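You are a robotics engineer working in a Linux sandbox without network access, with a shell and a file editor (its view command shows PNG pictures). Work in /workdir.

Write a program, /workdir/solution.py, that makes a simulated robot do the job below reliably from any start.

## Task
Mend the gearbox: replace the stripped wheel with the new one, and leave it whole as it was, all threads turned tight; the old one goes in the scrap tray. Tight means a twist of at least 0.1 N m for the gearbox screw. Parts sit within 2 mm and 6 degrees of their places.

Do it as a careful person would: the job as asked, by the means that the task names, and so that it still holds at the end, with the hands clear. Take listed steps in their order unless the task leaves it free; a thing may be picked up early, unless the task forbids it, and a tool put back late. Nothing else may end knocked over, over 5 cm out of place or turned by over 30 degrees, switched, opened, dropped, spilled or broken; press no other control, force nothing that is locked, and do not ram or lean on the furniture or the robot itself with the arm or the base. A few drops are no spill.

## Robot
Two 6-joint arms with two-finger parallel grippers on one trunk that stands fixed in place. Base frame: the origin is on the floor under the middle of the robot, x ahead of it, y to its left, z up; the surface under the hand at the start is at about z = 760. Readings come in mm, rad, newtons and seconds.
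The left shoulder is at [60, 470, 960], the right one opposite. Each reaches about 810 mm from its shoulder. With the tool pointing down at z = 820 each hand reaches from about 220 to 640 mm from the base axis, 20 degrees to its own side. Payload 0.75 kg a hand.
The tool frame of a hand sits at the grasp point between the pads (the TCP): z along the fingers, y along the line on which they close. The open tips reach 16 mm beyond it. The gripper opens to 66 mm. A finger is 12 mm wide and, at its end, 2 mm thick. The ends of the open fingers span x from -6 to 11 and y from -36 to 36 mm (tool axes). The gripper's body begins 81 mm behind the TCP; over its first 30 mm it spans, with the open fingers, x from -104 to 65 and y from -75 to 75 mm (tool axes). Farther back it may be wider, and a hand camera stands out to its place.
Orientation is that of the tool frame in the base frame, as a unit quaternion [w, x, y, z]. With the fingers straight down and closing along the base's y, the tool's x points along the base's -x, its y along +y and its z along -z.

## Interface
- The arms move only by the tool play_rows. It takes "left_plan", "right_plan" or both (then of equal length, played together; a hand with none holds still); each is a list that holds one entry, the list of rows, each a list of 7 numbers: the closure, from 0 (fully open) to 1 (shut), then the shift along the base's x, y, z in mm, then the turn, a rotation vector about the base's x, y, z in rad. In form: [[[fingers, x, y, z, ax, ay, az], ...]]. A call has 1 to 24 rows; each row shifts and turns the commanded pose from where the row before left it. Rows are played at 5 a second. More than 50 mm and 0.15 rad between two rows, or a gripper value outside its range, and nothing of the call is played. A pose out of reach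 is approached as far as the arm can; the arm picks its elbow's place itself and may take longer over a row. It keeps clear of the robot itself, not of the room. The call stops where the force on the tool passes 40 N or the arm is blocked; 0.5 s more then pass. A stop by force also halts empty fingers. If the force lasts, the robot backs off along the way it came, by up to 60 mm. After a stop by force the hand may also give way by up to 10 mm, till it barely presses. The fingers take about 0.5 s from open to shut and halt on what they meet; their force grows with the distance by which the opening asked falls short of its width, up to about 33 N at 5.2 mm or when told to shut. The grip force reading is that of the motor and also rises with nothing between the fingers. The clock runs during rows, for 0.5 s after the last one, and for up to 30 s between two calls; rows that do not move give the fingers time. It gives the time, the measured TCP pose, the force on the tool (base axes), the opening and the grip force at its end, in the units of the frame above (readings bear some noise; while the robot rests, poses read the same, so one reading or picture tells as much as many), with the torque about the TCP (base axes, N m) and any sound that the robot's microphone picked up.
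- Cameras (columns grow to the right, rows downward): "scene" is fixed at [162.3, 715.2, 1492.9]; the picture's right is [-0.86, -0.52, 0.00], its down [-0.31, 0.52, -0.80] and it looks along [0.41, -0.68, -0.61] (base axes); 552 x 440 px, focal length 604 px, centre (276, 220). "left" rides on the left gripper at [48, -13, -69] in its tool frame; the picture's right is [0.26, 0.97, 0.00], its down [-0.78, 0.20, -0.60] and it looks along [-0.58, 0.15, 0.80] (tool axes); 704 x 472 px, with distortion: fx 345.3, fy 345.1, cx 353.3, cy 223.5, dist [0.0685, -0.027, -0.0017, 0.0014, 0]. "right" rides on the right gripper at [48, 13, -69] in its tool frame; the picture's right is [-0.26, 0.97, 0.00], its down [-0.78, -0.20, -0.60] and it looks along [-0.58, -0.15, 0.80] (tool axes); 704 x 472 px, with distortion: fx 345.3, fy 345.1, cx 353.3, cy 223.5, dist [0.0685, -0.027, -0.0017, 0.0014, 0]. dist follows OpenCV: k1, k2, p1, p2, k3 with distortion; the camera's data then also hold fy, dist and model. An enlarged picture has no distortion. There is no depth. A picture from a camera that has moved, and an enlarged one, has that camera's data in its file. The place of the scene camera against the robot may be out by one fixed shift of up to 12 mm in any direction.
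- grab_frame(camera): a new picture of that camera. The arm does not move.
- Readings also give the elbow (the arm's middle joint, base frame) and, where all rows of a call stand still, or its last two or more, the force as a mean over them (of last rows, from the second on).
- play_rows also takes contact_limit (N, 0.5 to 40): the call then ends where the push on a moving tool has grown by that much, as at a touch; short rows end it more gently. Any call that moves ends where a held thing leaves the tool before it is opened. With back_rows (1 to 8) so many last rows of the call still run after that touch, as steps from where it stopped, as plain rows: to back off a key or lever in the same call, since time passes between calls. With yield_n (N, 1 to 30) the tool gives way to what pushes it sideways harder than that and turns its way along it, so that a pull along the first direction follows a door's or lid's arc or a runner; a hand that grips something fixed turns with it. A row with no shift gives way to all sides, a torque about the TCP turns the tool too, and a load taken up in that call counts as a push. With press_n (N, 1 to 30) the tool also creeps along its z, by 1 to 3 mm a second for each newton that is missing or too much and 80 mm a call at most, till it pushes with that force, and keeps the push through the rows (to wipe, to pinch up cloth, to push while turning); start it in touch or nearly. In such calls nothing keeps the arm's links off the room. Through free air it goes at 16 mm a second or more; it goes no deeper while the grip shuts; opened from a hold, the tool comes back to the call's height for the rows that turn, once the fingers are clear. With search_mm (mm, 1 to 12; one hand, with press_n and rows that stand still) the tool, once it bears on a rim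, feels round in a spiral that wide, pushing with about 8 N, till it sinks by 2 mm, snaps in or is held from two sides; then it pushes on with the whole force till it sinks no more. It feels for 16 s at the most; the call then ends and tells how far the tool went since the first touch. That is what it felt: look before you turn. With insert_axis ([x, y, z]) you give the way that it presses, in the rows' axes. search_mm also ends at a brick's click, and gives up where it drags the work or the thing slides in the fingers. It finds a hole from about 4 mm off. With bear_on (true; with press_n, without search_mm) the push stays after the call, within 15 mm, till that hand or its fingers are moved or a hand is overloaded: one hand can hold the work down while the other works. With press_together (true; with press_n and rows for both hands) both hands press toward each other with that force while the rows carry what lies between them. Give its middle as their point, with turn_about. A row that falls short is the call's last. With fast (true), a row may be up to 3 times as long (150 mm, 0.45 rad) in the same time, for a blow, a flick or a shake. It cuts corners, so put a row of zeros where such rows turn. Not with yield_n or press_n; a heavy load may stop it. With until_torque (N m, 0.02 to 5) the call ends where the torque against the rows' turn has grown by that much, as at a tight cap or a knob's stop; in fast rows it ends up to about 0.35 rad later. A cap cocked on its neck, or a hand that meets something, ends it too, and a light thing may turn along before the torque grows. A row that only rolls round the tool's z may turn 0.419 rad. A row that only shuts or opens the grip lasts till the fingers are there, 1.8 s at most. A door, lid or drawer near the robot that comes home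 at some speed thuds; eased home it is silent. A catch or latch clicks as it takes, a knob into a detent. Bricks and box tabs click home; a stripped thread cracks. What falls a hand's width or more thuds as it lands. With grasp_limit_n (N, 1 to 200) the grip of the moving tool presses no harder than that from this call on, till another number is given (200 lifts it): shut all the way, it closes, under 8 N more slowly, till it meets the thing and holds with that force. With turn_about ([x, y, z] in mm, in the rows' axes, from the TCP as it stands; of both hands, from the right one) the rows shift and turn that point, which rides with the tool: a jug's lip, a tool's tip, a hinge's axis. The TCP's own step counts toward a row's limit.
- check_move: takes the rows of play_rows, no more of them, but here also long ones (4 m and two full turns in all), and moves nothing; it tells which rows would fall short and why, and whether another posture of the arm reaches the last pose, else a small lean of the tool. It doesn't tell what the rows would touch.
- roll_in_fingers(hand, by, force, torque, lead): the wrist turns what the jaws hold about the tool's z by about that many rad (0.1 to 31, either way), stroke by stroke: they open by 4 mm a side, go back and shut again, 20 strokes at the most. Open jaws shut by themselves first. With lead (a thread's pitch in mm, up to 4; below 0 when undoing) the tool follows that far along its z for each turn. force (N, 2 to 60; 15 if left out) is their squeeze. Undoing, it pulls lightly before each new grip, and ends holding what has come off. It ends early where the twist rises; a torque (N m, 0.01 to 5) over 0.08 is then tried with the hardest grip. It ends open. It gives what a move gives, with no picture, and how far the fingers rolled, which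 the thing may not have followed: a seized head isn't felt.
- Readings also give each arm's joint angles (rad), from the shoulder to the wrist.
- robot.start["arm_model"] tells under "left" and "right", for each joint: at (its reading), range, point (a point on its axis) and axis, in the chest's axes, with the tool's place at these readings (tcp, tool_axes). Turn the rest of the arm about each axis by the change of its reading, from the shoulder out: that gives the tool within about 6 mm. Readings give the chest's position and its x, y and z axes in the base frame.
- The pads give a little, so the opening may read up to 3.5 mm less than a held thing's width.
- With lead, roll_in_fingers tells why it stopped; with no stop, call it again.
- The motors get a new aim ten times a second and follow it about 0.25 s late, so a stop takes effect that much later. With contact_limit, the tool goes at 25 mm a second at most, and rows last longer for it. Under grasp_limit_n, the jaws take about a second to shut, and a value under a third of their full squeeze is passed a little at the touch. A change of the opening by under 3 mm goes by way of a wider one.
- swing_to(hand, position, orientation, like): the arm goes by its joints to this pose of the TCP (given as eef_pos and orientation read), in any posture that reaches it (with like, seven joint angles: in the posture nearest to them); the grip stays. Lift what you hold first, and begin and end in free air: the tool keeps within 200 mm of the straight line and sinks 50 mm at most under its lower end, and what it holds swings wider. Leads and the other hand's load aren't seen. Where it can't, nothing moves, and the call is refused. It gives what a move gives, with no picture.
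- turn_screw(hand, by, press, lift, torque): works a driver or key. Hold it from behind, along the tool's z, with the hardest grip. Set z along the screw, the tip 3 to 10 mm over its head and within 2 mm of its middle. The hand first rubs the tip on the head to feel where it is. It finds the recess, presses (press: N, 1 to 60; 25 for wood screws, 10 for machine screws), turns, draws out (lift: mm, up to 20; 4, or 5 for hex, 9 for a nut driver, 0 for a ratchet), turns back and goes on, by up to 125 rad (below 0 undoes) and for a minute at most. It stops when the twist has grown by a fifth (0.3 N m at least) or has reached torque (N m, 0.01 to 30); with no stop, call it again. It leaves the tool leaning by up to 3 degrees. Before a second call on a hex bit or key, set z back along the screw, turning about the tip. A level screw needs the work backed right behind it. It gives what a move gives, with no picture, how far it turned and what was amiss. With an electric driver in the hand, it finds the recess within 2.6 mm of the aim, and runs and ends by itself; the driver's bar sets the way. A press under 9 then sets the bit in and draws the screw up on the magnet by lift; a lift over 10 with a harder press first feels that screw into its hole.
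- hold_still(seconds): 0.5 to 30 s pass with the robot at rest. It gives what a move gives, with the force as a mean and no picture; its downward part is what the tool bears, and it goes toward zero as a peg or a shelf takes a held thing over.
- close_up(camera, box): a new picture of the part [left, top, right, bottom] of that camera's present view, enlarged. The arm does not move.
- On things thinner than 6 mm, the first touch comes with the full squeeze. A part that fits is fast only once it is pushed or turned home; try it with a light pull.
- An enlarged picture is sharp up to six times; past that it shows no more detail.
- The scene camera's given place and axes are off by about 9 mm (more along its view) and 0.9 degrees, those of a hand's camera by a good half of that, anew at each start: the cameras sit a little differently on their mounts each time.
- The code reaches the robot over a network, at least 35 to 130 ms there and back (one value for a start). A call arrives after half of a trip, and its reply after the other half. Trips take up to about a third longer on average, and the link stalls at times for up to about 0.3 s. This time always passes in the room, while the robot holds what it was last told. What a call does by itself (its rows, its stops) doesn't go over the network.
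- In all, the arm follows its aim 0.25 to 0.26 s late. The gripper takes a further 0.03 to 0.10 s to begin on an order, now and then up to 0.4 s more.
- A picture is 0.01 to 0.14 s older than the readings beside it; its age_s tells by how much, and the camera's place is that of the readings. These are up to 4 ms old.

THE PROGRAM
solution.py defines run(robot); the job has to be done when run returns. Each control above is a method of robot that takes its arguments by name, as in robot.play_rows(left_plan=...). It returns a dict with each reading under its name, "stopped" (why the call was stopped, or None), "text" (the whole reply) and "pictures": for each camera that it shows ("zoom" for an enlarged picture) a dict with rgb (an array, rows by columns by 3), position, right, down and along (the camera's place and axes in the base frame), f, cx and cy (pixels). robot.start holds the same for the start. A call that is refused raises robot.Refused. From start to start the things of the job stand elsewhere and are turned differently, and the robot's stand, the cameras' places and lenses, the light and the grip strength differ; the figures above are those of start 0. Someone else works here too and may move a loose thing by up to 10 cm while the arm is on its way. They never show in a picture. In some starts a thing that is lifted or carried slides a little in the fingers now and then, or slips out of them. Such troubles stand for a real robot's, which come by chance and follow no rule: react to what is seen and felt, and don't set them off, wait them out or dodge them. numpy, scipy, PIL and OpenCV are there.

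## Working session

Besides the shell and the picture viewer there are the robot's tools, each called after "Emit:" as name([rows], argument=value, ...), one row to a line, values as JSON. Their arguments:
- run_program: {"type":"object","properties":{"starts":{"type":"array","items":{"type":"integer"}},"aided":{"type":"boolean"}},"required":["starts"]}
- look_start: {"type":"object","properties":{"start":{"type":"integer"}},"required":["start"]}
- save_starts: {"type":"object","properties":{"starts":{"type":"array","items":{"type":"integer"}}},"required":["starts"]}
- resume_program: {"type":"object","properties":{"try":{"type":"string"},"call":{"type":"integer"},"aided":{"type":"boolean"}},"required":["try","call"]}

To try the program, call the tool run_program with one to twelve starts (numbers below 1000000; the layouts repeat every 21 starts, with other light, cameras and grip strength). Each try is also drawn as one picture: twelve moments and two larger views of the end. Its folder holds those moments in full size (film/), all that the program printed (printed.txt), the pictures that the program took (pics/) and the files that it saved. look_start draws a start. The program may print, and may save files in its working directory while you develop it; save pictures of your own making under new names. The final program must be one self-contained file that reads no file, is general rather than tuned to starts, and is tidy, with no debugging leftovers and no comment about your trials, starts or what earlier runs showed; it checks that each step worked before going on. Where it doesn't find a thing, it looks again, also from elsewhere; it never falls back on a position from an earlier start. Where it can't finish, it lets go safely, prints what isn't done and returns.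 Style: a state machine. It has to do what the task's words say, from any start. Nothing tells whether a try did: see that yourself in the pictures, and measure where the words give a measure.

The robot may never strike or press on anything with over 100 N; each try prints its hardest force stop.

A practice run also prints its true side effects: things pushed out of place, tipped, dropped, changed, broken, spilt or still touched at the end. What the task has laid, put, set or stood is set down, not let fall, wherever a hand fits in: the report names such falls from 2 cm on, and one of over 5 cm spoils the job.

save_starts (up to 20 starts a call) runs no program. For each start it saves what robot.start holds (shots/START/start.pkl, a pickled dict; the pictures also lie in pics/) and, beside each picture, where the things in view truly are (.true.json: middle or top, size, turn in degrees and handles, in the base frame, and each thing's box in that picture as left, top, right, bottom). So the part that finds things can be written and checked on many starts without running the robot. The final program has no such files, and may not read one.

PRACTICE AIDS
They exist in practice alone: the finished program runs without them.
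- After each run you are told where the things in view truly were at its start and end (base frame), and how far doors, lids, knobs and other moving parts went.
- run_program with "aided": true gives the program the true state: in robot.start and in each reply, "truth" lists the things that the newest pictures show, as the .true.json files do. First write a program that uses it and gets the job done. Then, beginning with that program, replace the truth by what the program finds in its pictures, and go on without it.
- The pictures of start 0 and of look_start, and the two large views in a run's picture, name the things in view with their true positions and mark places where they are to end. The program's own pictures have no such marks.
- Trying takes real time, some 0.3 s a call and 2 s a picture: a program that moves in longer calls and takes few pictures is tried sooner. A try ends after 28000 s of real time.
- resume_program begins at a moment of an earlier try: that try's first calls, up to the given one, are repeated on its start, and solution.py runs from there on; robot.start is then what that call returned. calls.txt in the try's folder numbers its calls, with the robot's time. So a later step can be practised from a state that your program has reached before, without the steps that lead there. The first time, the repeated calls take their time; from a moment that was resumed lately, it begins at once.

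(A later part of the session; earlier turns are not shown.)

View /workdir/v/m.png

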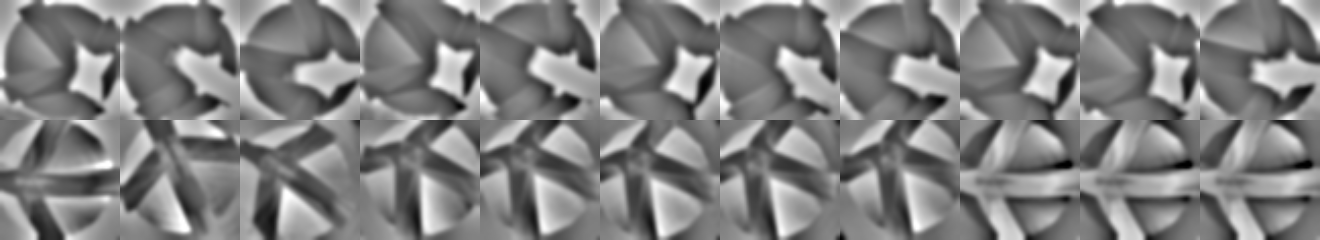

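```bash
cd /workdir; ls; wc -l src/*; cat build.sh; cat src/a_geometry.py src/b_vision.py
```

```text
__pycache__
an1.py
an2.py
ba0.py
ba1.py
ba2.py
ba3.pkl
ba3.py
ba4.pkl
ba4.py
build.sh
cmdq.py
dev.py
exp_parts.py
fing0.py
fing1.py
fr1.py
fr2.py
fr3.py
geo.py
harness.py
kin.py
kin1.py
lab0.py
lib.py
m1.py
m2.py
m3.py
m4.py
m5.py
m6.py
m7.py
m8.py
meas.py
mont.py
pics
poses0.pkl
poses1.pkl
reach.py
runs
shots
solution.py
src
start0
t1.py
t2.py
t3.py
t4.py
v
viz.py
   64 src/a_geometry.py
  228 src/b_vision.py
   88 src/c_models.py
  305 src/d_arm.py
   45 src/f_job.py
   49 src/g_screws.py
  779 total
#!/bin/bash
cd /workdir; cat src/[a-z]_*.py > lib.py
import cv2
import numpy as np
from scipy.ndimage import gaussian_filter1d
from scipy.spatial.transform import Rotation

inv = np.linalg.inv
norm = np.linalg.norm
UP = np.array([0.0, 0.0, 1.0])


# ---------------------------------------------------------------- rigid frames

def frame(place=(0, 0, 0), turn=(0, 0, 0)):
    """4 x 4 frame from a place and a rotation vector."""
    result = np.eye(4)
    result[:3, :3] = cv2.Rodrigues(np.array(turn, float))[0]
    result[:3, 3] = place
    return result


def turn_of(matrix):
    return Rotation.from_matrix(matrix[:3, :3]).as_rotvec()


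def twist(pose):
    return np.r_[pose[:3, 3], turn_of(pose)]


def step_between(start, end):
    """Shift and turn, in the parent's axes, that take one frame to the other."""
    return np.r_[end[:3, 3] - start[:3, 3], turn_of(end[:3, :3] @ start[:3, :3].T)]


def stepped(pose, step):
    result = frame(turn=step[3:]) @ pose
    result[:3, 3] = pose[:3, 3] + step[:3]
    return result


def raised(pose, height):
    return frame((0, 0, height)) @ pose


def carry(pose, points):
    return np.asarray(points, float) @ pose[:3, :3].T + pose[:3, 3]


def heading(angle):
    return np.array([np.cos(angle), np.sin(angle), 0.0])


def bearing(vector):
    return np.arctan2(vector[1], vector[0])


def wrapped(angle):
    return (angle + np.pi) % (2 * np.pi) - np.pi


def slopes(function, at, step=1e-4):
    """Value and Jacobian of a function."""
    value = function(at)
    return value, np.column_stack([(function(at + step * e) - value) / step for e in np.eye(len(at))])


# ---------------------------------------------------------------- shapes and pictures

class Shape:
    """Points on the edges of a thing, and the convex solids with which it hides what lies lower.

    A point's contrast is +1 where the thing is brighter than what lies outside the edge, -1 where
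    it is darker, 0 where it may be either; the first holds where the edge is seen from outside.
    """

    def __init__(self):
        self.points, self.along, self.out = np.zeros((3, 0, 3))
        self.contrast = np.zeros((0, 2))
        self.solids = []

    def edge(self, points, along, out, contrast):
        points = np.asarray(points, float)
        self.points = np.vstack([self.points, points])
        self.along = np.vstack([self.along, np.broadcast_to(along, points.shape)])
        self.out = np.vstack([self.out, np.broadcast_to(out, points.shape)])
        self.contrast = np.vstack([self.contrast, np.broadcast_to(contrast, (len(points), 2))])
        return self

    def line(self, start, end, out, contrast, count):
        start, end = np.array(start, float), np.array(end, float)
        share = (np.arange(count)[:, None] + 0.7) / (count + 0.4)
        return self.edge(start + share * (end - start), (end - start) / norm(end - start), out, contrast)

    def circle(self, centre, radius, contrast, count, arc=(0, 2 * np.pi)):
        out = np.array([heading(a) for a in arc[0] + (np.arange(count) + 0.5) / count * (arc[1] - arc[0])])
        return self.edge(centre + radius * out, np.cross(UP, out), out, contrast)

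    def rectangle(self, centre, size, contrast, spacing, angle=0.0):
        for side in range(4):
            out, along = heading(angle + side * np.pi / 2), heading(angle + (side + 1) * np.pi / 2)
            middle, half = centre + out * size[side % 2] / 2, along * (size[1 - side % 2] / 2 - 0.8)
            self.line(middle - half, middle + half, out, contrast, int(2 * norm(half) / spacing) + 1)
        return self

    def solid(self, *points):
        self.solids.append(np.vstack(points))
        return self


def drum(x, y, bottom, top, radius):
    return np.array([(x, y, z) + radius * heading(a) for z in (bottom, top) for a in np.arange(16) * np.pi / 8])


def box(xs, ys, zs):
    return np.array([(x, y, z) for x in xs for y in ys for z in zs], float)


class View:
    """A picture, the pose of its camera, and the parts of it that something hides."""

    def __init__(self, picture, pose):
        self.rgb = picture["rgb"].astype(np.float32)
        self.gray = self.rgb.mean(axis=2)
        self.focal = np.array([picture["f"], picture.get("fy", picture["f"])])
        self.centre = np.array([picture["cx"], picture["cy"]]) - 0.5
        self.distortion = picture.get("dist", np.zeros(5))
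        self.size = np.array(self.gray.shape[::-1])
        self.pose = pose
        self.hidden = np.zeros(self.gray.shape, np.uint8)

    def pixels(self, local):
        x, y = (local[:, :2] / np.maximum(local[:, 2:], 1)).T
        k1, k2, p1, p2 = self.distortion[:4]
        r2 = np.minimum(x * x + y * y, 2.2)
        gain = 1 + k1 * r2 + k2 * r2 * r2
        bent = np.c_[x * gain + 2 * p1 * x * y + p2 * (r2 + 2 * x * x),
                     y * gain + 2 * p2 * x * y + p1 * (r2 + 2 * y * y)]
        return bent * self.focal + self.centre

    def project(self, points):
        return self.pixels(carry(inv(self.pose), np.reshape(points, (-1, 3))))

    def outline(self, points):
        local = carry(inv(self.pose), points)
        pixels = np.clip(self.pixels(local[local[:, 2] > 3]), -1e4, 1e4)
        return cv2.convexHull(pixels.astype(np.int32)) if len(pixels) > 2 else None

    def hide(self, solids, pose, margin=4):
        for solid in solids:
            hull = self.outline(carry(pose, solid))
            if hull is not None:
                cv2.fillConvexPoly(self.hidden, hull, 1)
                cv2.polylines(self.hidden, [hull], True, 1, 2 * margin)

    def shows(self, points):
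        local = carry(inv(self.pose), points)
        pixels = self.pixels(local)
        inside = (local[:, 2] > 10) & np.all((pixels > 4) & (pixels < self.size - 5), axis=1)
        column, row = np.clip(pixels, 0, self.size - 1).astype(int).T
        return inside & (self.hidden[row, column] == 0)

    def in_sight(self, shape, pose, others=()):
        """Which edge points of the shape neither it nor other solids hide."""
        points = carry(pose, shape.points)
        seen, pixels = self.shows(points), self.project(points)
        for solid in [carry(pose, s) for s in shape.solids] + list(others):
            hull = self.outline(solid)
            if hull is not None and len(hull) > 2:
                corners = hull[:, 0].astype(float)
                sides = np.roll(corners, -1, axis=0) - corners
                normals = np.c_[sides[:, 1], -sides[:, 0]] / norm(sides, axis=1)[:, None]
                outside = (pixels @ normals.T - (corners * normals).sum(axis=1)).max(axis=1) > 2
                seen &= outside | (points[:, 2] > solid[:, 2].max() - 0.5)
        return seen

    def from_above(self, centre, half, grid):
        """The picture laid on a level plane (rows along y, columns along x), and where it holds."""
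        steps = np.arange(-half, half + grid / 2, grid)
        x, y = np.meshgrid(steps, steps)
        points = np.c_[x.ravel(), y.ravel(), np.zeros(x.size)] + centre
        pixels = self.project(points).astype(np.float32).reshape(*x.shape, 2)
        return cv2.remap(self.rgb, pixels, None, cv2.INTER_LINEAR), self.shows(points).reshape(x.shape)

    def votes(self, shape, pose, half, grid):
        """How well the edges agree with the shape at each level shift of its pose (rows along y)."""
        points, out = carry(pose, shape.points) - pose[:3, 3], shape.out @ pose[:3, :3].T
        steps, rim = int(half / grid), int(np.abs(points[:, :2]).max() / grid) + 2
        levels = np.round(points[:, 2] / grid)
        total = np.zeros((2 * steps + 1,) * 2, np.float32)
        for level in np.unique(levels):
            image, valid = self.from_above(pose[:3, 3] + UP * level * grid, (steps + rim) * grid, grid)
            image = cv2.GaussianBlur(image, None, 1.0)
            gx, gy = (cv2.Sobel(image, -1, k, 1 - k, scale=1 / 8) / (image + 20) for k in (1, 0))
            power = (gx * gx + gy * gy).mean(axis=2) + 0.015 ** 2
            cosine, sine = valid * (gx * gx - gy * gy).mean(axis=2) / power, valid * (2 * gx * gy).mean(axis=2) / power
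            for point, (x, y, _) in zip(points[levels == level], out[levels == level]):
                column, row = np.round(point[:2] / grid).astype(int) + rim
                window = np.s_[row:row + len(total), column:column + len(total)]
                total += (x * x - y * y) * cosine[window] + 2 * x * y * sine[window]
        return total / len(points)

    def likely_places(self, shape, pose, half, grid, count):
        """The best few poses for a shape within a level square, each with its share of the votes."""
        votes, places = self.votes(shape, pose, half, grid), []
        for _ in range(count):
            _, peak, _, spot = cv2.minMaxLoc(votes)
            places.append((peak, frame(np.r_[(np.array(spot) - len(votes) // 2) * grid, 0]) @ pose))
            cv2.circle(votes, spot, 12, -1, -1)
        return places

    def edge_offsets(self, shape, pose, chosen, reach):
        """For each chosen edge point: how far off the picture's edge lies, and along which normal."""
        points = carry(pose, shape.points[chosen])
        along, out = shape.along[chosen] @ pose[:3, :3].T, shape.out[chosen] @ pose[:3, :3].T
        pixels = self.project(points)
        tangent = self.project(points + 0.05 * along) - pixels
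        tangent /= norm(tangent, axis=1)[:, None] + 1e-12
        normal = np.c_[tangent[:, 1], -tangent[:, 0]]
        normal *= np.sign(((self.project(points + 0.05 * out) - pixels) * normal).sum(axis=1))[:, None]
        facing = ((self.pose[:3, 3] - points) * out).sum(axis=1) > 0
        contrast = np.where(facing, *shape.contrast[chosen].T)[:, None]
        pitch = max(0.5, reach / 20)
        steps = np.arange(-np.ceil(reach / pitch) - 4, np.ceil(reach / pitch) + 5) * pitch
        across = pixels[:, None] + steps[None, :, None] * normal[:, None]
        profile = sum(cv2.remap(self.gray, (across + side * tangent[:, None]).astype(np.float32), None,
                                cv2.INTER_LINEAR, borderMode=cv2.BORDER_REPLICATE) for side in (-1.2, 0, 1.2))
        fall = -gaussian_filter1d(profile, max(0.8 / pitch, 1), axis=1, order=1) / pitch
        fall = np.where(contrast == 0, np.abs(fall), fall * contrast) / (profile.mean(axis=1)[:, None] + 60)
        before, here, after = fall[:, 2:-4], fall[:, 3:-3], fall[:, 4:-2]
        peaks = np.where((here >= before) & (here > after) & (here > 0.012), np.minimum(here, 0.1), 0)
        best = (peaks * np.exp(-(steps[3:-3] / reach) ** 2)).argmax(axis=1)
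        a, b, c, strength = (v[np.arange(len(best)), best] for v in (before, here, after, peaks))
        offset = steps[3:-3][best] + 0.5 * pitch * (a - c) / np.minimum(a - 2 * b + c, -1e-9)
        return points, normal, np.where(strength > 0, offset, 1e3), np.minimum(strength / 0.04, 1)


WIDE_SEARCH = (24, 16, 10, 6)


class Fit:
    """Lays a shape on the edges in some views.

    The shape is sought about a pose; it may move by spread @ (six unit normal numbers), a shift
    and a turn in the frame of the pivot.
    """

    def __init__(self, views, shape, pose, spread, pivot=None, others=(), starts=1, reaches=(8, 5)):
        self.views, self.shape, self.others = views, shape, others
        self.guess, self.spread = pose, np.diag(spread) if np.ndim(spread) == 1 else spread
        self.pivot = pose if pivot is None else pivot
        random = np.random.default_rng(0)
        seeds = [np.zeros(6)] + [random.normal(0, 0.9, 6) for _ in range(starts - 1)]
        tries = [self.descend(seed, reaches) for seed in seeds]
        tries.sort(key=lambda t: -t[0])
        tries = [self.descend(t[1], (min(reaches[-1], 5), 3, 2, 2)) for t in tries[:4]]
        self.score, self.deviation, self.information, self.count, self.share = max(tries, key=lambda t: t[0])
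        self.step = self.spread @ self.deviation
        self.pose = self.moved(self.deviation)

    def moved(self, deviation):
        step = self.spread @ deviation
        return self.pivot @ frame(step[:3], step[3:]) @ inv(self.pivot) @ self.guess

    def misses(self, pose, reach):
        """Distances to the pictures' edges, their weights, and their slopes against a step."""
        rows = [np.zeros((0, 8))]
        for view in self.views:
            chosen = view.in_sight(self.shape, pose, self.others)
            if not chosen.any():
                continue
            zoom = np.sqrt(view.focal[0] / 345)
            points, normal, offset, weight = view.edge_offsets(self.shape, pose, chosen, reach * zoom)
            local = carry(inv(view.pose), points)
            pull = np.c_[normal, -(normal * local[:, :2]).sum(axis=1) / local[:, 2]] * view.focal[0] / local[:, 2:]
            pull = pull @ view.pose[:3, :3].T @ self.pivot[:3, :3] / zoom
            rows.append(np.c_[offset / zoom, weight, pull, np.cross(carry(inv(self.pivot), points), pull)])
        rows = np.vstack(rows)
        return rows[:, 0], rows[:, 1], rows[:, 2:]

    def descend(self, deviation, reaches):
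        for reach in reaches:
            offset, weight, slope = self.misses(self.moved(deviation), reach)
            change, scaled, left = np.zeros(6), slope @ self.spread, offset
            for width in (reach / 2, reach / 3, reach / 4, reach / 4):
                near = weight / (1 + (left / width) ** 2) ** 2
                gain = near / (1.5 * width) ** 2
                change = np.linalg.solve(scaled.T * gain @ scaled + np.eye(6), scaled.T * gain @ offset - deviation)
                left = offset - scaled @ change
            deviation = deviation + change
        count = int((np.abs(left) < 1).sum())
        score = near.sum() - 0.25 * len(near) - deviation @ deviation
        return score, deviation, slope.T * gain @ slope, count, count / max(len(left), 1)
```

```bash
cd /workdir; cat src/c_models.py src/d_arm.py
```

```text
# ---------------------------------------------------------------- the kit and the fingers
# Kit frame: origin on the board's face under the gearbox shaft, x across the board, z up.

BOARD_MIDDLE, BOARD_SIZE = np.array([39.8, -19.9, 0.0]), (259.2, 638.6)
BOARD_THICKNESS = 12.0
TRAY = np.array([95.0, -270.0, 4.0])
SCREWDRIVER = (-30.0, -252.0)
EAR_BEARING, EAR_RADIUS = np.radians(55), 55.0
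TIP_Z = 16.0


def board_shape():
    shape = Shape().rectangle(BOARD_MIDDLE, BOARD_SIZE, (1, -1), 7)
    for y in (-175, -130):
        shape.circle((-45, y, 14.7), 8, (0, 1), 20).circle((-45, y, 14.7), 2.8, (-1, -1), 8)
    shape.circle((105, 120, 11.8), 9, (0, 1), 20)
    for angle in np.radians([185, 100.1]):
        shape.rectangle(54.25 * heading(angle) + 8.6 * UP, (11.5, 15.8), (0, 1), 2.5, angle)
    for x in (15.8, 87.9):
        shape.rectangle((x, -125, 31.8), (10, 29.9), (0, 1), 3)
    shape.rectangle((52.8, -180.2, 31.8), (20.2, 10.2), (0, 1), 3)
    shape.solid([(52 + 30 * np.cos(a), y, 31 + 30 * np.sin(a)) for a in np.arange(16) * np.pi / 8 for y in (-165, -40)])
    shape.solid(drum(0, 0, 0, 42, 46), drum(0, 0, 42, 53, 40)).solid(drum(0, 0, 53, 70, 13))
    for side in (-1, 1):
        shape.solid(drum(*(side * EAR_RADIUS * heading(EAR_BEARING))[:2], 0, 47, 11))
    shape.solid(drum(*SCREWDRIVER, 0, 30, 13), drum(*SCREWDRIVER, 50, 98, 24))
    return shape.solid(box(TRAY[0] + np.array([-53, 53]), TRAY[1] + np.array([-55, 55]), (0, 26)))


def finger_shape(gap):
    """The outlines of both fingers as the hand's camera sees them, in the tool frame."""
    shape = Shape()
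    for side in (-1, 1):
        mirror, tip = np.array([1, side, 1]), np.array([0, gap / 2, TIP_Z])
        for start, end, out, count in (((9.01, 1.59, 0), (13.04, 11.93, -22), (0, 1, 1), 24),
                                       ((-0.97, 0, 0), (9.01, 0, 0), (0, -1, 0), 16),
                                       ((-0.97, 0, 0), (-15.41, 4, -40), (0, -1, 0), 24)):
            shape.line(mirror * (tip + start), mirror * (tip + end), mirror * out, (-1, -1), count)
    return shape


def finger_solids(gap):
    solids = []
    for side in (-1, 1):
        ys = side * (gap / 2 + np.array([0, 1.6, 3, 24, 52]))
        solids.append(np.vstack([box((-1, 9), ys[:2], (TIP_Z,)), box((-18, 17.5), ys[2:4], (-30,))]))
        solids.append(np.vstack([box((-18, 17.5), ys[2::2], (-25,)), box((-28, 22), ys[2::2], (-50,))]))
    return solids


def housing_shape():
    """The open gearbox, in a frame under its shaft whose x axis points at a screw."""
    shape = Shape().circle(40 * UP, 45.75, (0, 0), 64).circle(40 * UP, 41.8, (0, 0), 48)
    shape.circle(52.2 * UP, 3.4, (0, 0), 12).circle(50 * UP, 5.05, (0, 0), 16)
    for side in (-1, 1):
        boss = (side * EAR_RADIUS, 0, 39.6)
        shape.circle(boss, 8.8, (0, 0), 12, arc=np.array([-1.2, 1.2]) + (side < 0) * np.pi)
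        shape.circle(boss, 2.95, (-1, -1), 12)
    return shape


def cover_shape():
    shape = Shape().circle(18.2 * UP, 39.8, (0, 0), 64).circle(35.3 * UP, 12.3, (0, 0), 24)
    for side in (-1, 1):
        shape.circle(9 * UP, 45.7, (0, 0), 32, arc=np.array([0.2, np.pi - 0.2]) + (side < 0) * np.pi)
        shape.circle((side * EAR_RADIUS, 0, 8.8), 8.8, (0, 0), 20, arc=np.array([-1.9, 1.9]) + (side < 0) * np.pi)
    return shape.solid(drum(0, 0, 9, 18.2, 39.8)).solid(drum(0, 0, 18, 35.3, 14))


def wheel_shape():
    shape = Shape().circle(13.9 * UP, 30.25, (-1, -1), 72).circle(27.5 * UP, 5.3, (-1, -1), 20)
    return shape.circle(27.5 * UP, 11.95, (0, 0), 28).solid(drum(0, 0, 14, 27.5, 12))


def ring_shape():
    shape = Shape().circle(4.8 * UP, 14.7, (0, 0), 48).circle(4.8 * UP, 5.9, (0, 0), 20)
    return shape.circle(0.3 * UP, 14.7, (0, 0), 32).solid(drum(0, 0, 0, 4.8, 13.5))


def head_shape():
    """A screw's head, in a frame on its top."""
    return Shape().circle(0 * UP, 4.5, (0, 0), 40).circle(-UP, 5.5, (0, 0), 32).circle(0 * UP, 3.25, (0, 0), 20)


EAR_TOP = 42.5
SCREW_GAP = 15.0
CORNER_BEARING = 1.0

# ---------------------------------------------------------------- one arm with its camera

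class Trouble(Exception):
    """A step did not work out."""


JOINTS = [0, 1, 3, 4, 5, 6]
TOOL_DOWN = np.diag([-1.0, 1.0, -1.0, 1.0])
FULL_GAP = 66.0
TRAVEL_HEIGHT = 135.0
DEAD_BAND = np.array([4.5, 13, 10, 4, 3, 5]) * 1e-3
SAG = np.array([1, 19, 9, 0, 1, 1]) * 1e-3
USUAL_LEAD = np.outer([-1, 1], DEAD_BAND) - SAG
SIDEWAYS = [0, 3, 5]
READING_WEIGHT = (0.0005 / np.array([.15, .15, .15, .001, .001, .001])) ** 2
# What is unknown about an arm: joint offsets, the camera's seat on the hand, the kit's pose.
OFFSETS, MOUNT, KIT = slice(0, 6), slice(6, 12), slice(12, 18)
DOUBT = np.array([.015, .015, .02, .035, .035, .05, 5, 5, 5, .008, .008, .008, 25, 25, 5, .005, .005, .04])
SCATTER = np.array([.3, .3, .3, .002, .002, .002])


def camera_pose(picture):
    axes = np.column_stack([picture["right"], picture["down"], picture["along"]])
    return frame(picture["position"], turn_of(axes))


class Arm:
    """Moves one hand to poses in the kit frame; pictures of the board teach it where it truly is."""

    def __init__(self, robot, name):
        self.robot, self.name = robot, name
        start, model = robot.start, robot.start["arm_model"][name]
        chest = np.array(start["chest position"], float)
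        self.zero = np.array(model["at"])[JOINTS]
        self.limits = np.array(model["range"])[JOINTS]
        self.pivots = np.array(model["point"])[JOINTS] + chest
        self.axes = np.array([axis / norm(axis) for axis in np.array(model["axis"])[JOINTS]])
        self.home = frame(np.array(model["tcp"]) + chest, turn_of(np.array(model["tool_axes"]).T))
        self.take(start)
        self.aim, self.closure = self.read, 0.0
        self.given_mount = inv(self.read) @ camera_pose(start["pictures"][name])
        self.rough_kit = np.eye(4)
        self.errors, self.covariance = np.zeros(18), np.diag(DOUBT ** 2)
        self.sightings = []
        self.load = []
        self.lead = USUAL_LEAD.copy()

    # -- kinematics

    def take(self, reply):
        w, x, y, z = reply[self.name + "_orientation"]
        self.reply = reply
        self.read = frame(reply[self.name + "_eef_pos"], Rotation.from_quat([x, y, z, w]).as_rotvec())
        self.gap = reply[self.name + "_finger_gap"]
        coarse = np.array(reply[self.name + "_joint angles"])[JOINTS]
        tool, jacobian = self.forward(coarse)
        weighted = jacobian.T * READING_WEIGHT
        self.joints = coarse + np.linalg.solve(weighted @ jacobian + np.eye(6), weighted @ step_between(tool, self.read))

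    def forward(self, joints):
        """The tool's pose as it would be read, and its Jacobian."""
        link, pivots, axes = np.eye(4), [], []
        for pivot, axis, angle in zip(self.pivots, self.axes, joints - self.zero):
            pivots.append(carry(link, pivot))
            axes.append(link[:3, :3] @ axis)
            joint = frame(turn=axis * angle)
            joint[:3, 3] = pivot - joint[:3, :3] @ pivot
            link = link @ joint
        tool = link @ self.home
        return tool, np.c_[np.cross(axes, tool[:3, 3] - np.array(pivots)), axes].T

    def solve(self, read, joints):
        scale = np.array([1, 1, 1, 200, 200, 200])
        for _ in range(40):
            tool, jacobian = self.forward(joints)
            miss, jacobian = step_between(tool, read) * scale, jacobian * scale[:, None]
            if np.abs(miss).max() < 0.002:
                break
            change = np.linalg.solve(jacobian.T @ jacobian + 4 * np.eye(6), jacobian.T @ miss)
            joints = joints + change * min(1, 0.3 / np.abs(change).max())
            joints[2] = max(joints[2], 0.1)
        return joints

    def base(self, errors):
        """The base frame as seen from the kit."""
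        return inv(self.rough_kit @ frame(errors[KIT][:3], errors[KIT][3:]))

    def mount(self, errors):
        return self.given_mount @ frame(errors[MOUNT][:3], errors[MOUNT][3:])

    def true_tool(self, joints, errors):
        return self.base(errors) @ self.forward(joints + errors[OFFSETS])[0]

    def true_camera(self, joints, errors):
        return self.true_tool(joints, errors) @ self.mount(errors)

    @property
    def tool(self):
        return self.true_tool(self.joints, self.errors)

    @property
    def shoulder(self):
        return carry(self.base(self.errors), self.pivots[1])

    def joints_for(self, tool):
        """Joint readings that put the tool at a pose in the kit frame."""
        goal = inv(self.base(self.errors)) @ tool
        outward = bearing(goal[:3, 3] - self.pivots[1])
        swing = wrapped(outward - bearing(self.home[:3, 3] - self.pivots[1])) * self.axes[0, 2]
        roll = wrapped(outward - bearing(goal[:3, 1]) + np.pi / 2) * (self.axes[5] @ self.home[:3, 2])
        guess = np.array([self.zero[0] + swing, 0.7, 1.1, 0.0, 1.3, roll])
        return self.solve(goal, guess) - self.errors[OFFSETS]

    def reaches(self, tool, bend=0.45):
        joints = self.joints_for(tool)
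        within = np.all((joints > self.limits[:, 0] + 0.06) & (joints < self.limits[:, 1] - 0.06))
        return within and joints[2] > bend

    def azimuth(self, point):
        return bearing(np.asarray(point) - self.shoulder)

    def lean_for(self, *points):
        """The least outward lean of the fingers with which the arm comfortably reaches all these points."""
        for lean in np.radians(np.arange(0, 41, 2.5)):
            if all(self.reaches(hand_pose(point, self.azimuth(point), lean, grip=(0, 0, TIP_Z)), bend=0.75)
                   for point in points):
                return lean
        return None

    # -- motion

    def play(self, poses, gap=None, speed=1.0, **options):
        """Command these read poses one after the other. Tells why it stopped, if it did."""
        if gap is not None:
            self.closure = float(np.clip(1 - gap / FULL_GAP, 0, 1))
        rows, last = [], self.aim
        for pose in poses:
            step = step_between(last, pose)
            pure_roll = norm(step[:3]) < 1 and norm(np.cross(step[3:], pose[:3, 2])) < 0.04
            count = int(max(norm(step[:3]) / 45, norm(step[3:]) / (0.41 if pure_roll else 0.145)) / speed) + 1
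            rows += [[self.closure, *(step / count).tolist()]] * count
            last = pose
        for first in range(0, len(rows), 24):
            self.take(self.robot.play_rows(**{self.name + "_plan": [rows[first:first + 24]]}, **options))
            if self.reply["stopped"]:
                self.aim = self.forward(self.joints + self.lead.mean(axis=0))[0]
                return self.reply["stopped"]
        self.aim = last
        return None

    def trace(self, path, learn=0.0, slack=0.0, **options):
        """Move along a path of joints; each joint's command leads it by what its friction takes."""
        commands, here, last_way = [], self.joints, np.zeros(6)
        middle, half = self.lead.mean(axis=0), (self.lead[1] - self.lead[0]) / 2
        driven = np.ptp([here] + list(path), axis=0) >= slack
        for joints in path:
            way = np.clip((joints - here) / 0.005, -1, 1) * driven
            way = np.where((np.abs(way) < 1) & (len(commands) > 0) & (way * last_way >= 0), last_way, way)
            if np.abs(way - last_way).max() > 0.9:
                commands.append(here + middle + 0.8 * half * way)
            commands.append(joints + middle + half * way)
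            here, last_way = joints, way
        stopped = self.play([self.forward(joints)[0] for joints in commands], **options)
        if learn and not stopped and here[2] > 0.4:
            miss = np.clip(here - self.joints, -0.01, 0.01) * (np.abs(last_way) == 1)
            self.lead += learn * miss * (0.8 + 0.2 * np.outer([-1, 1], last_way))
            self.lead = np.clip(self.lead, USUAL_LEAD - 0.015, USUAL_LEAD + 0.015)
        return stopped

    def swing_to(self, joints):
        """Go to these joints by an absolute order, after which the commanded pose is known exactly."""
        joints = joints + self.lead.mean(axis=0)
        aim = self.forward(joints)[0]
        x, y, z, w = Rotation.from_matrix(aim[:3, :3]).as_quat().tolist()
        try:
            self.take(self.robot.swing_to(hand=self.name, position=aim[:3, 3].tolist(), orientation=[w, x, y, z],
                                          like=np.insert(joints, 2, 0).tolist()))
        except self.robot.Refused as e:
            print('swing refused',e)
            return False
        self.aim = aim
        return True

    def set_gap(self, gap, **options):
        self.play([self.aim], gap=gap, **options)

    def lifted(self, joints, height):
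        """These joints with the shoulder raised till the tool is at least that high."""
        joints = joints.copy()
        for _ in range(4):
            tool = self.true_tool(joints, self.errors)
            joints[1] -= max(height - tool[2, 3], 0) / norm((tool[:3, 3] - self.shoulder)[:2])
        return joints

    def travel(self, tool, gap=None, height=TRAVEL_HEIGHT):
        """Go to a pose by way of the free air above the kit."""
        begin, goal = self.joints, self.joints_for(tool)
        count = int(np.abs((goal - begin) * [14, 14, 10, 9, 9, 7.5]).max()) + 1
        over = [self.lifted(begin + (goal - begin) * k / count, height) for k in range(count + 1)]
        stopped = self.trace(over[:1]) if self.tool[2, 3] < height - 10 else None
        self.swing_to(self.joints)
        stopped = stopped or self.trace(over[1:] + [goal], gap=gap, learn=0.6)
        if stopped:
            raise Trouble(f"the {self.name} arm was stopped on its way: {stopped}")

    def glide(self, *tools, **options):
        """Go through these poses in straight lines."""
        return self.trace([self.joints_for(tool) for tool in tools], **options)

    def run_up(self, tool, height):
        """A path that comes straight down on a pose, with the sideways joints brought home above it."""
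        goal, above = self.joints_for(tool), self.joints_for(raised(tool, height))
        above[SIDEWAYS] = goal[SIDEWAYS]
        aside = above.copy()
        aside[SIDEWAYS] -= 0.012
        return [aside, above, goal]

    # -- looking

    def picture(self, box_=None):
        if box_ is None:
            return self.robot.grab_frame(camera=self.name)["pictures"][self.name]
        return self.robot.close_up(camera=self.name, box=box_)["pictures"]["zoom"]

    def view_of(self, picture):
        joints = self.joints
        view = View(picture, self.true_camera(joints, self.errors))
        view.joints = joints
        view.hide(finger_solids(self.gap) + self.load, self.true_tool(joints, self.errors))
        return view

    def sight_fingers(self, pictures):
        """Find the camera's seat from the open fingers, which stay dark while all else passes by."""
        brightest = dict(pictures[0], rgb=np.max([picture["rgb"] for picture in pictures], axis=0))
        view = View(brightest, self.given_mount)
        fit = Fit([view], finger_shape(FULL_GAP), np.eye(4), DOUBT[MOUNT], pivot=view.pose, starts=60,
                  reaches=WIDE_SEARCH)
        if fit.share < 0.85:
            return False
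        self.learn(None, inv(fit.pose) @ view.pose, fit.information, SCATTER / 3)
        return True

    def sight_board(self, view, board, others=()):
        """Match the board in a view, and learn from that where the arm is."""
        view.pose = self.true_camera(view.joints, self.errors)
        slope = slopes(lambda errors: twist(inv(view.pose) @ self.true_camera(view.joints, errors)), self.errors)[1]
        spread = np.linalg.cholesky(slope @ self.covariance @ slope.T + np.diag((2 * SCATTER) ** 2))
        doubt = norm(spread[:3]) + 300 * norm(spread[3:])
        starts = int(np.clip(5 * doubt - 20, 1, 200))
        fit = Fit([view], board, np.eye(4), spread, pivot=view.pose, others=others, starts=starts,
                  reaches=WIDE_SEARCH if starts > 1 else (8, 5))
        view.fit = fit
        if fit.count < 30 or fit.share < 0.5 or norm(fit.deviation) > 5.5:
            return False
        view.pose = inv(fit.pose) @ view.pose
        self.learn(view.joints, view.pose, fit.information, SCATTER)
        return True

    def learn(self, joints, camera, information, scatter):
        """Add a measured camera pose (on the hand, if there are no joints) and refit the arm's errors."""
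        root = inv(np.linalg.cholesky(inv(information + 1e-6 * np.eye(6)) + np.diag(scatter ** 2)))
        self.sightings.append((joints, inv(camera), root))

        def misses(errors):
            return np.concatenate([errors / DOUBT] + [
                root @ twist(back @ (self.mount(errors) if at is None else self.true_camera(at, errors)))
                for at, back, root in self.sightings])

        for _ in range(2):
            miss, slope = slopes(misses, self.errors)
            self.covariance = inv(slope.T @ slope)
            self.errors = self.errors - self.covariance @ slope.T @ miss


def hand_pose(point, azimuth, lean=0.0, roll=0.0, grip=(0, 0, 0)):
    """The tool pose with its point `grip` at `point`, the fingers leaning out along the azimuth."""
    leaning = frame(point, UP * azimuth) @ frame(turn=(0, -lean, 0))
    return leaning @ frame(turn=UP * roll) @ TOOL_DOWN @ frame(-np.array(grip, float))


def find_board(views, height):
    """The kit's rough pose in the base frame: a grey plate on the light table, a red tray in its corner."""
    grid, middle, reach = 6.0, np.array([430.0, 0.0, height]), 64
    plate, red = 0, 0
    for view in views:
        image, valid = view.from_above(middle, 720, grid)
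        gray = image.mean(axis=2) / np.percentile(view.gray, 90)
        is_red = image[..., 0] > 1.8 * image[..., 1] + 10
        plate = plate + valid * np.where(gray < 0.6, 1.0, -1.0) * (gray > 0.1)
        red = red + valid * is_red * 1.0
    y, x = np.mgrid[-reach:reach + 1, -reach:reach + 1] * grid
    best = (-np.inf, None)
    for yaw in np.arange(90) * np.pi / 45:
        local = np.stack([x, y, 0 * x], axis=2) @ frame(turn=UP * yaw)[:3, :3]
        beyond = (np.abs(local[..., :2]) - np.array(BOARD_SIZE) / 2).max(axis=2)
        tray = np.abs(local + BOARD_MIDDLE - TRAY)[..., :2].max(axis=2) < 60
        layers = ((plate, np.where(beyond < 0, 1.0, -1.0 * (beyond < 40))), (red, 4.0 * tray))
        score = sum(cv2.matchTemplate(a.astype(np.float32), b.astype(np.float32), cv2.TM_CCORR) for a, b in layers)
        _, peak, _, (column, row) = cv2.minMaxLoc(score)
        if peak > best[0]:
            centre = middle + [(column + reach) * grid - 720, (row + reach) * grid - 720, 0]
            best = (peak, frame(centre, UP * yaw) @ frame(-BOARD_MIDDLE))
    return best[1]
```

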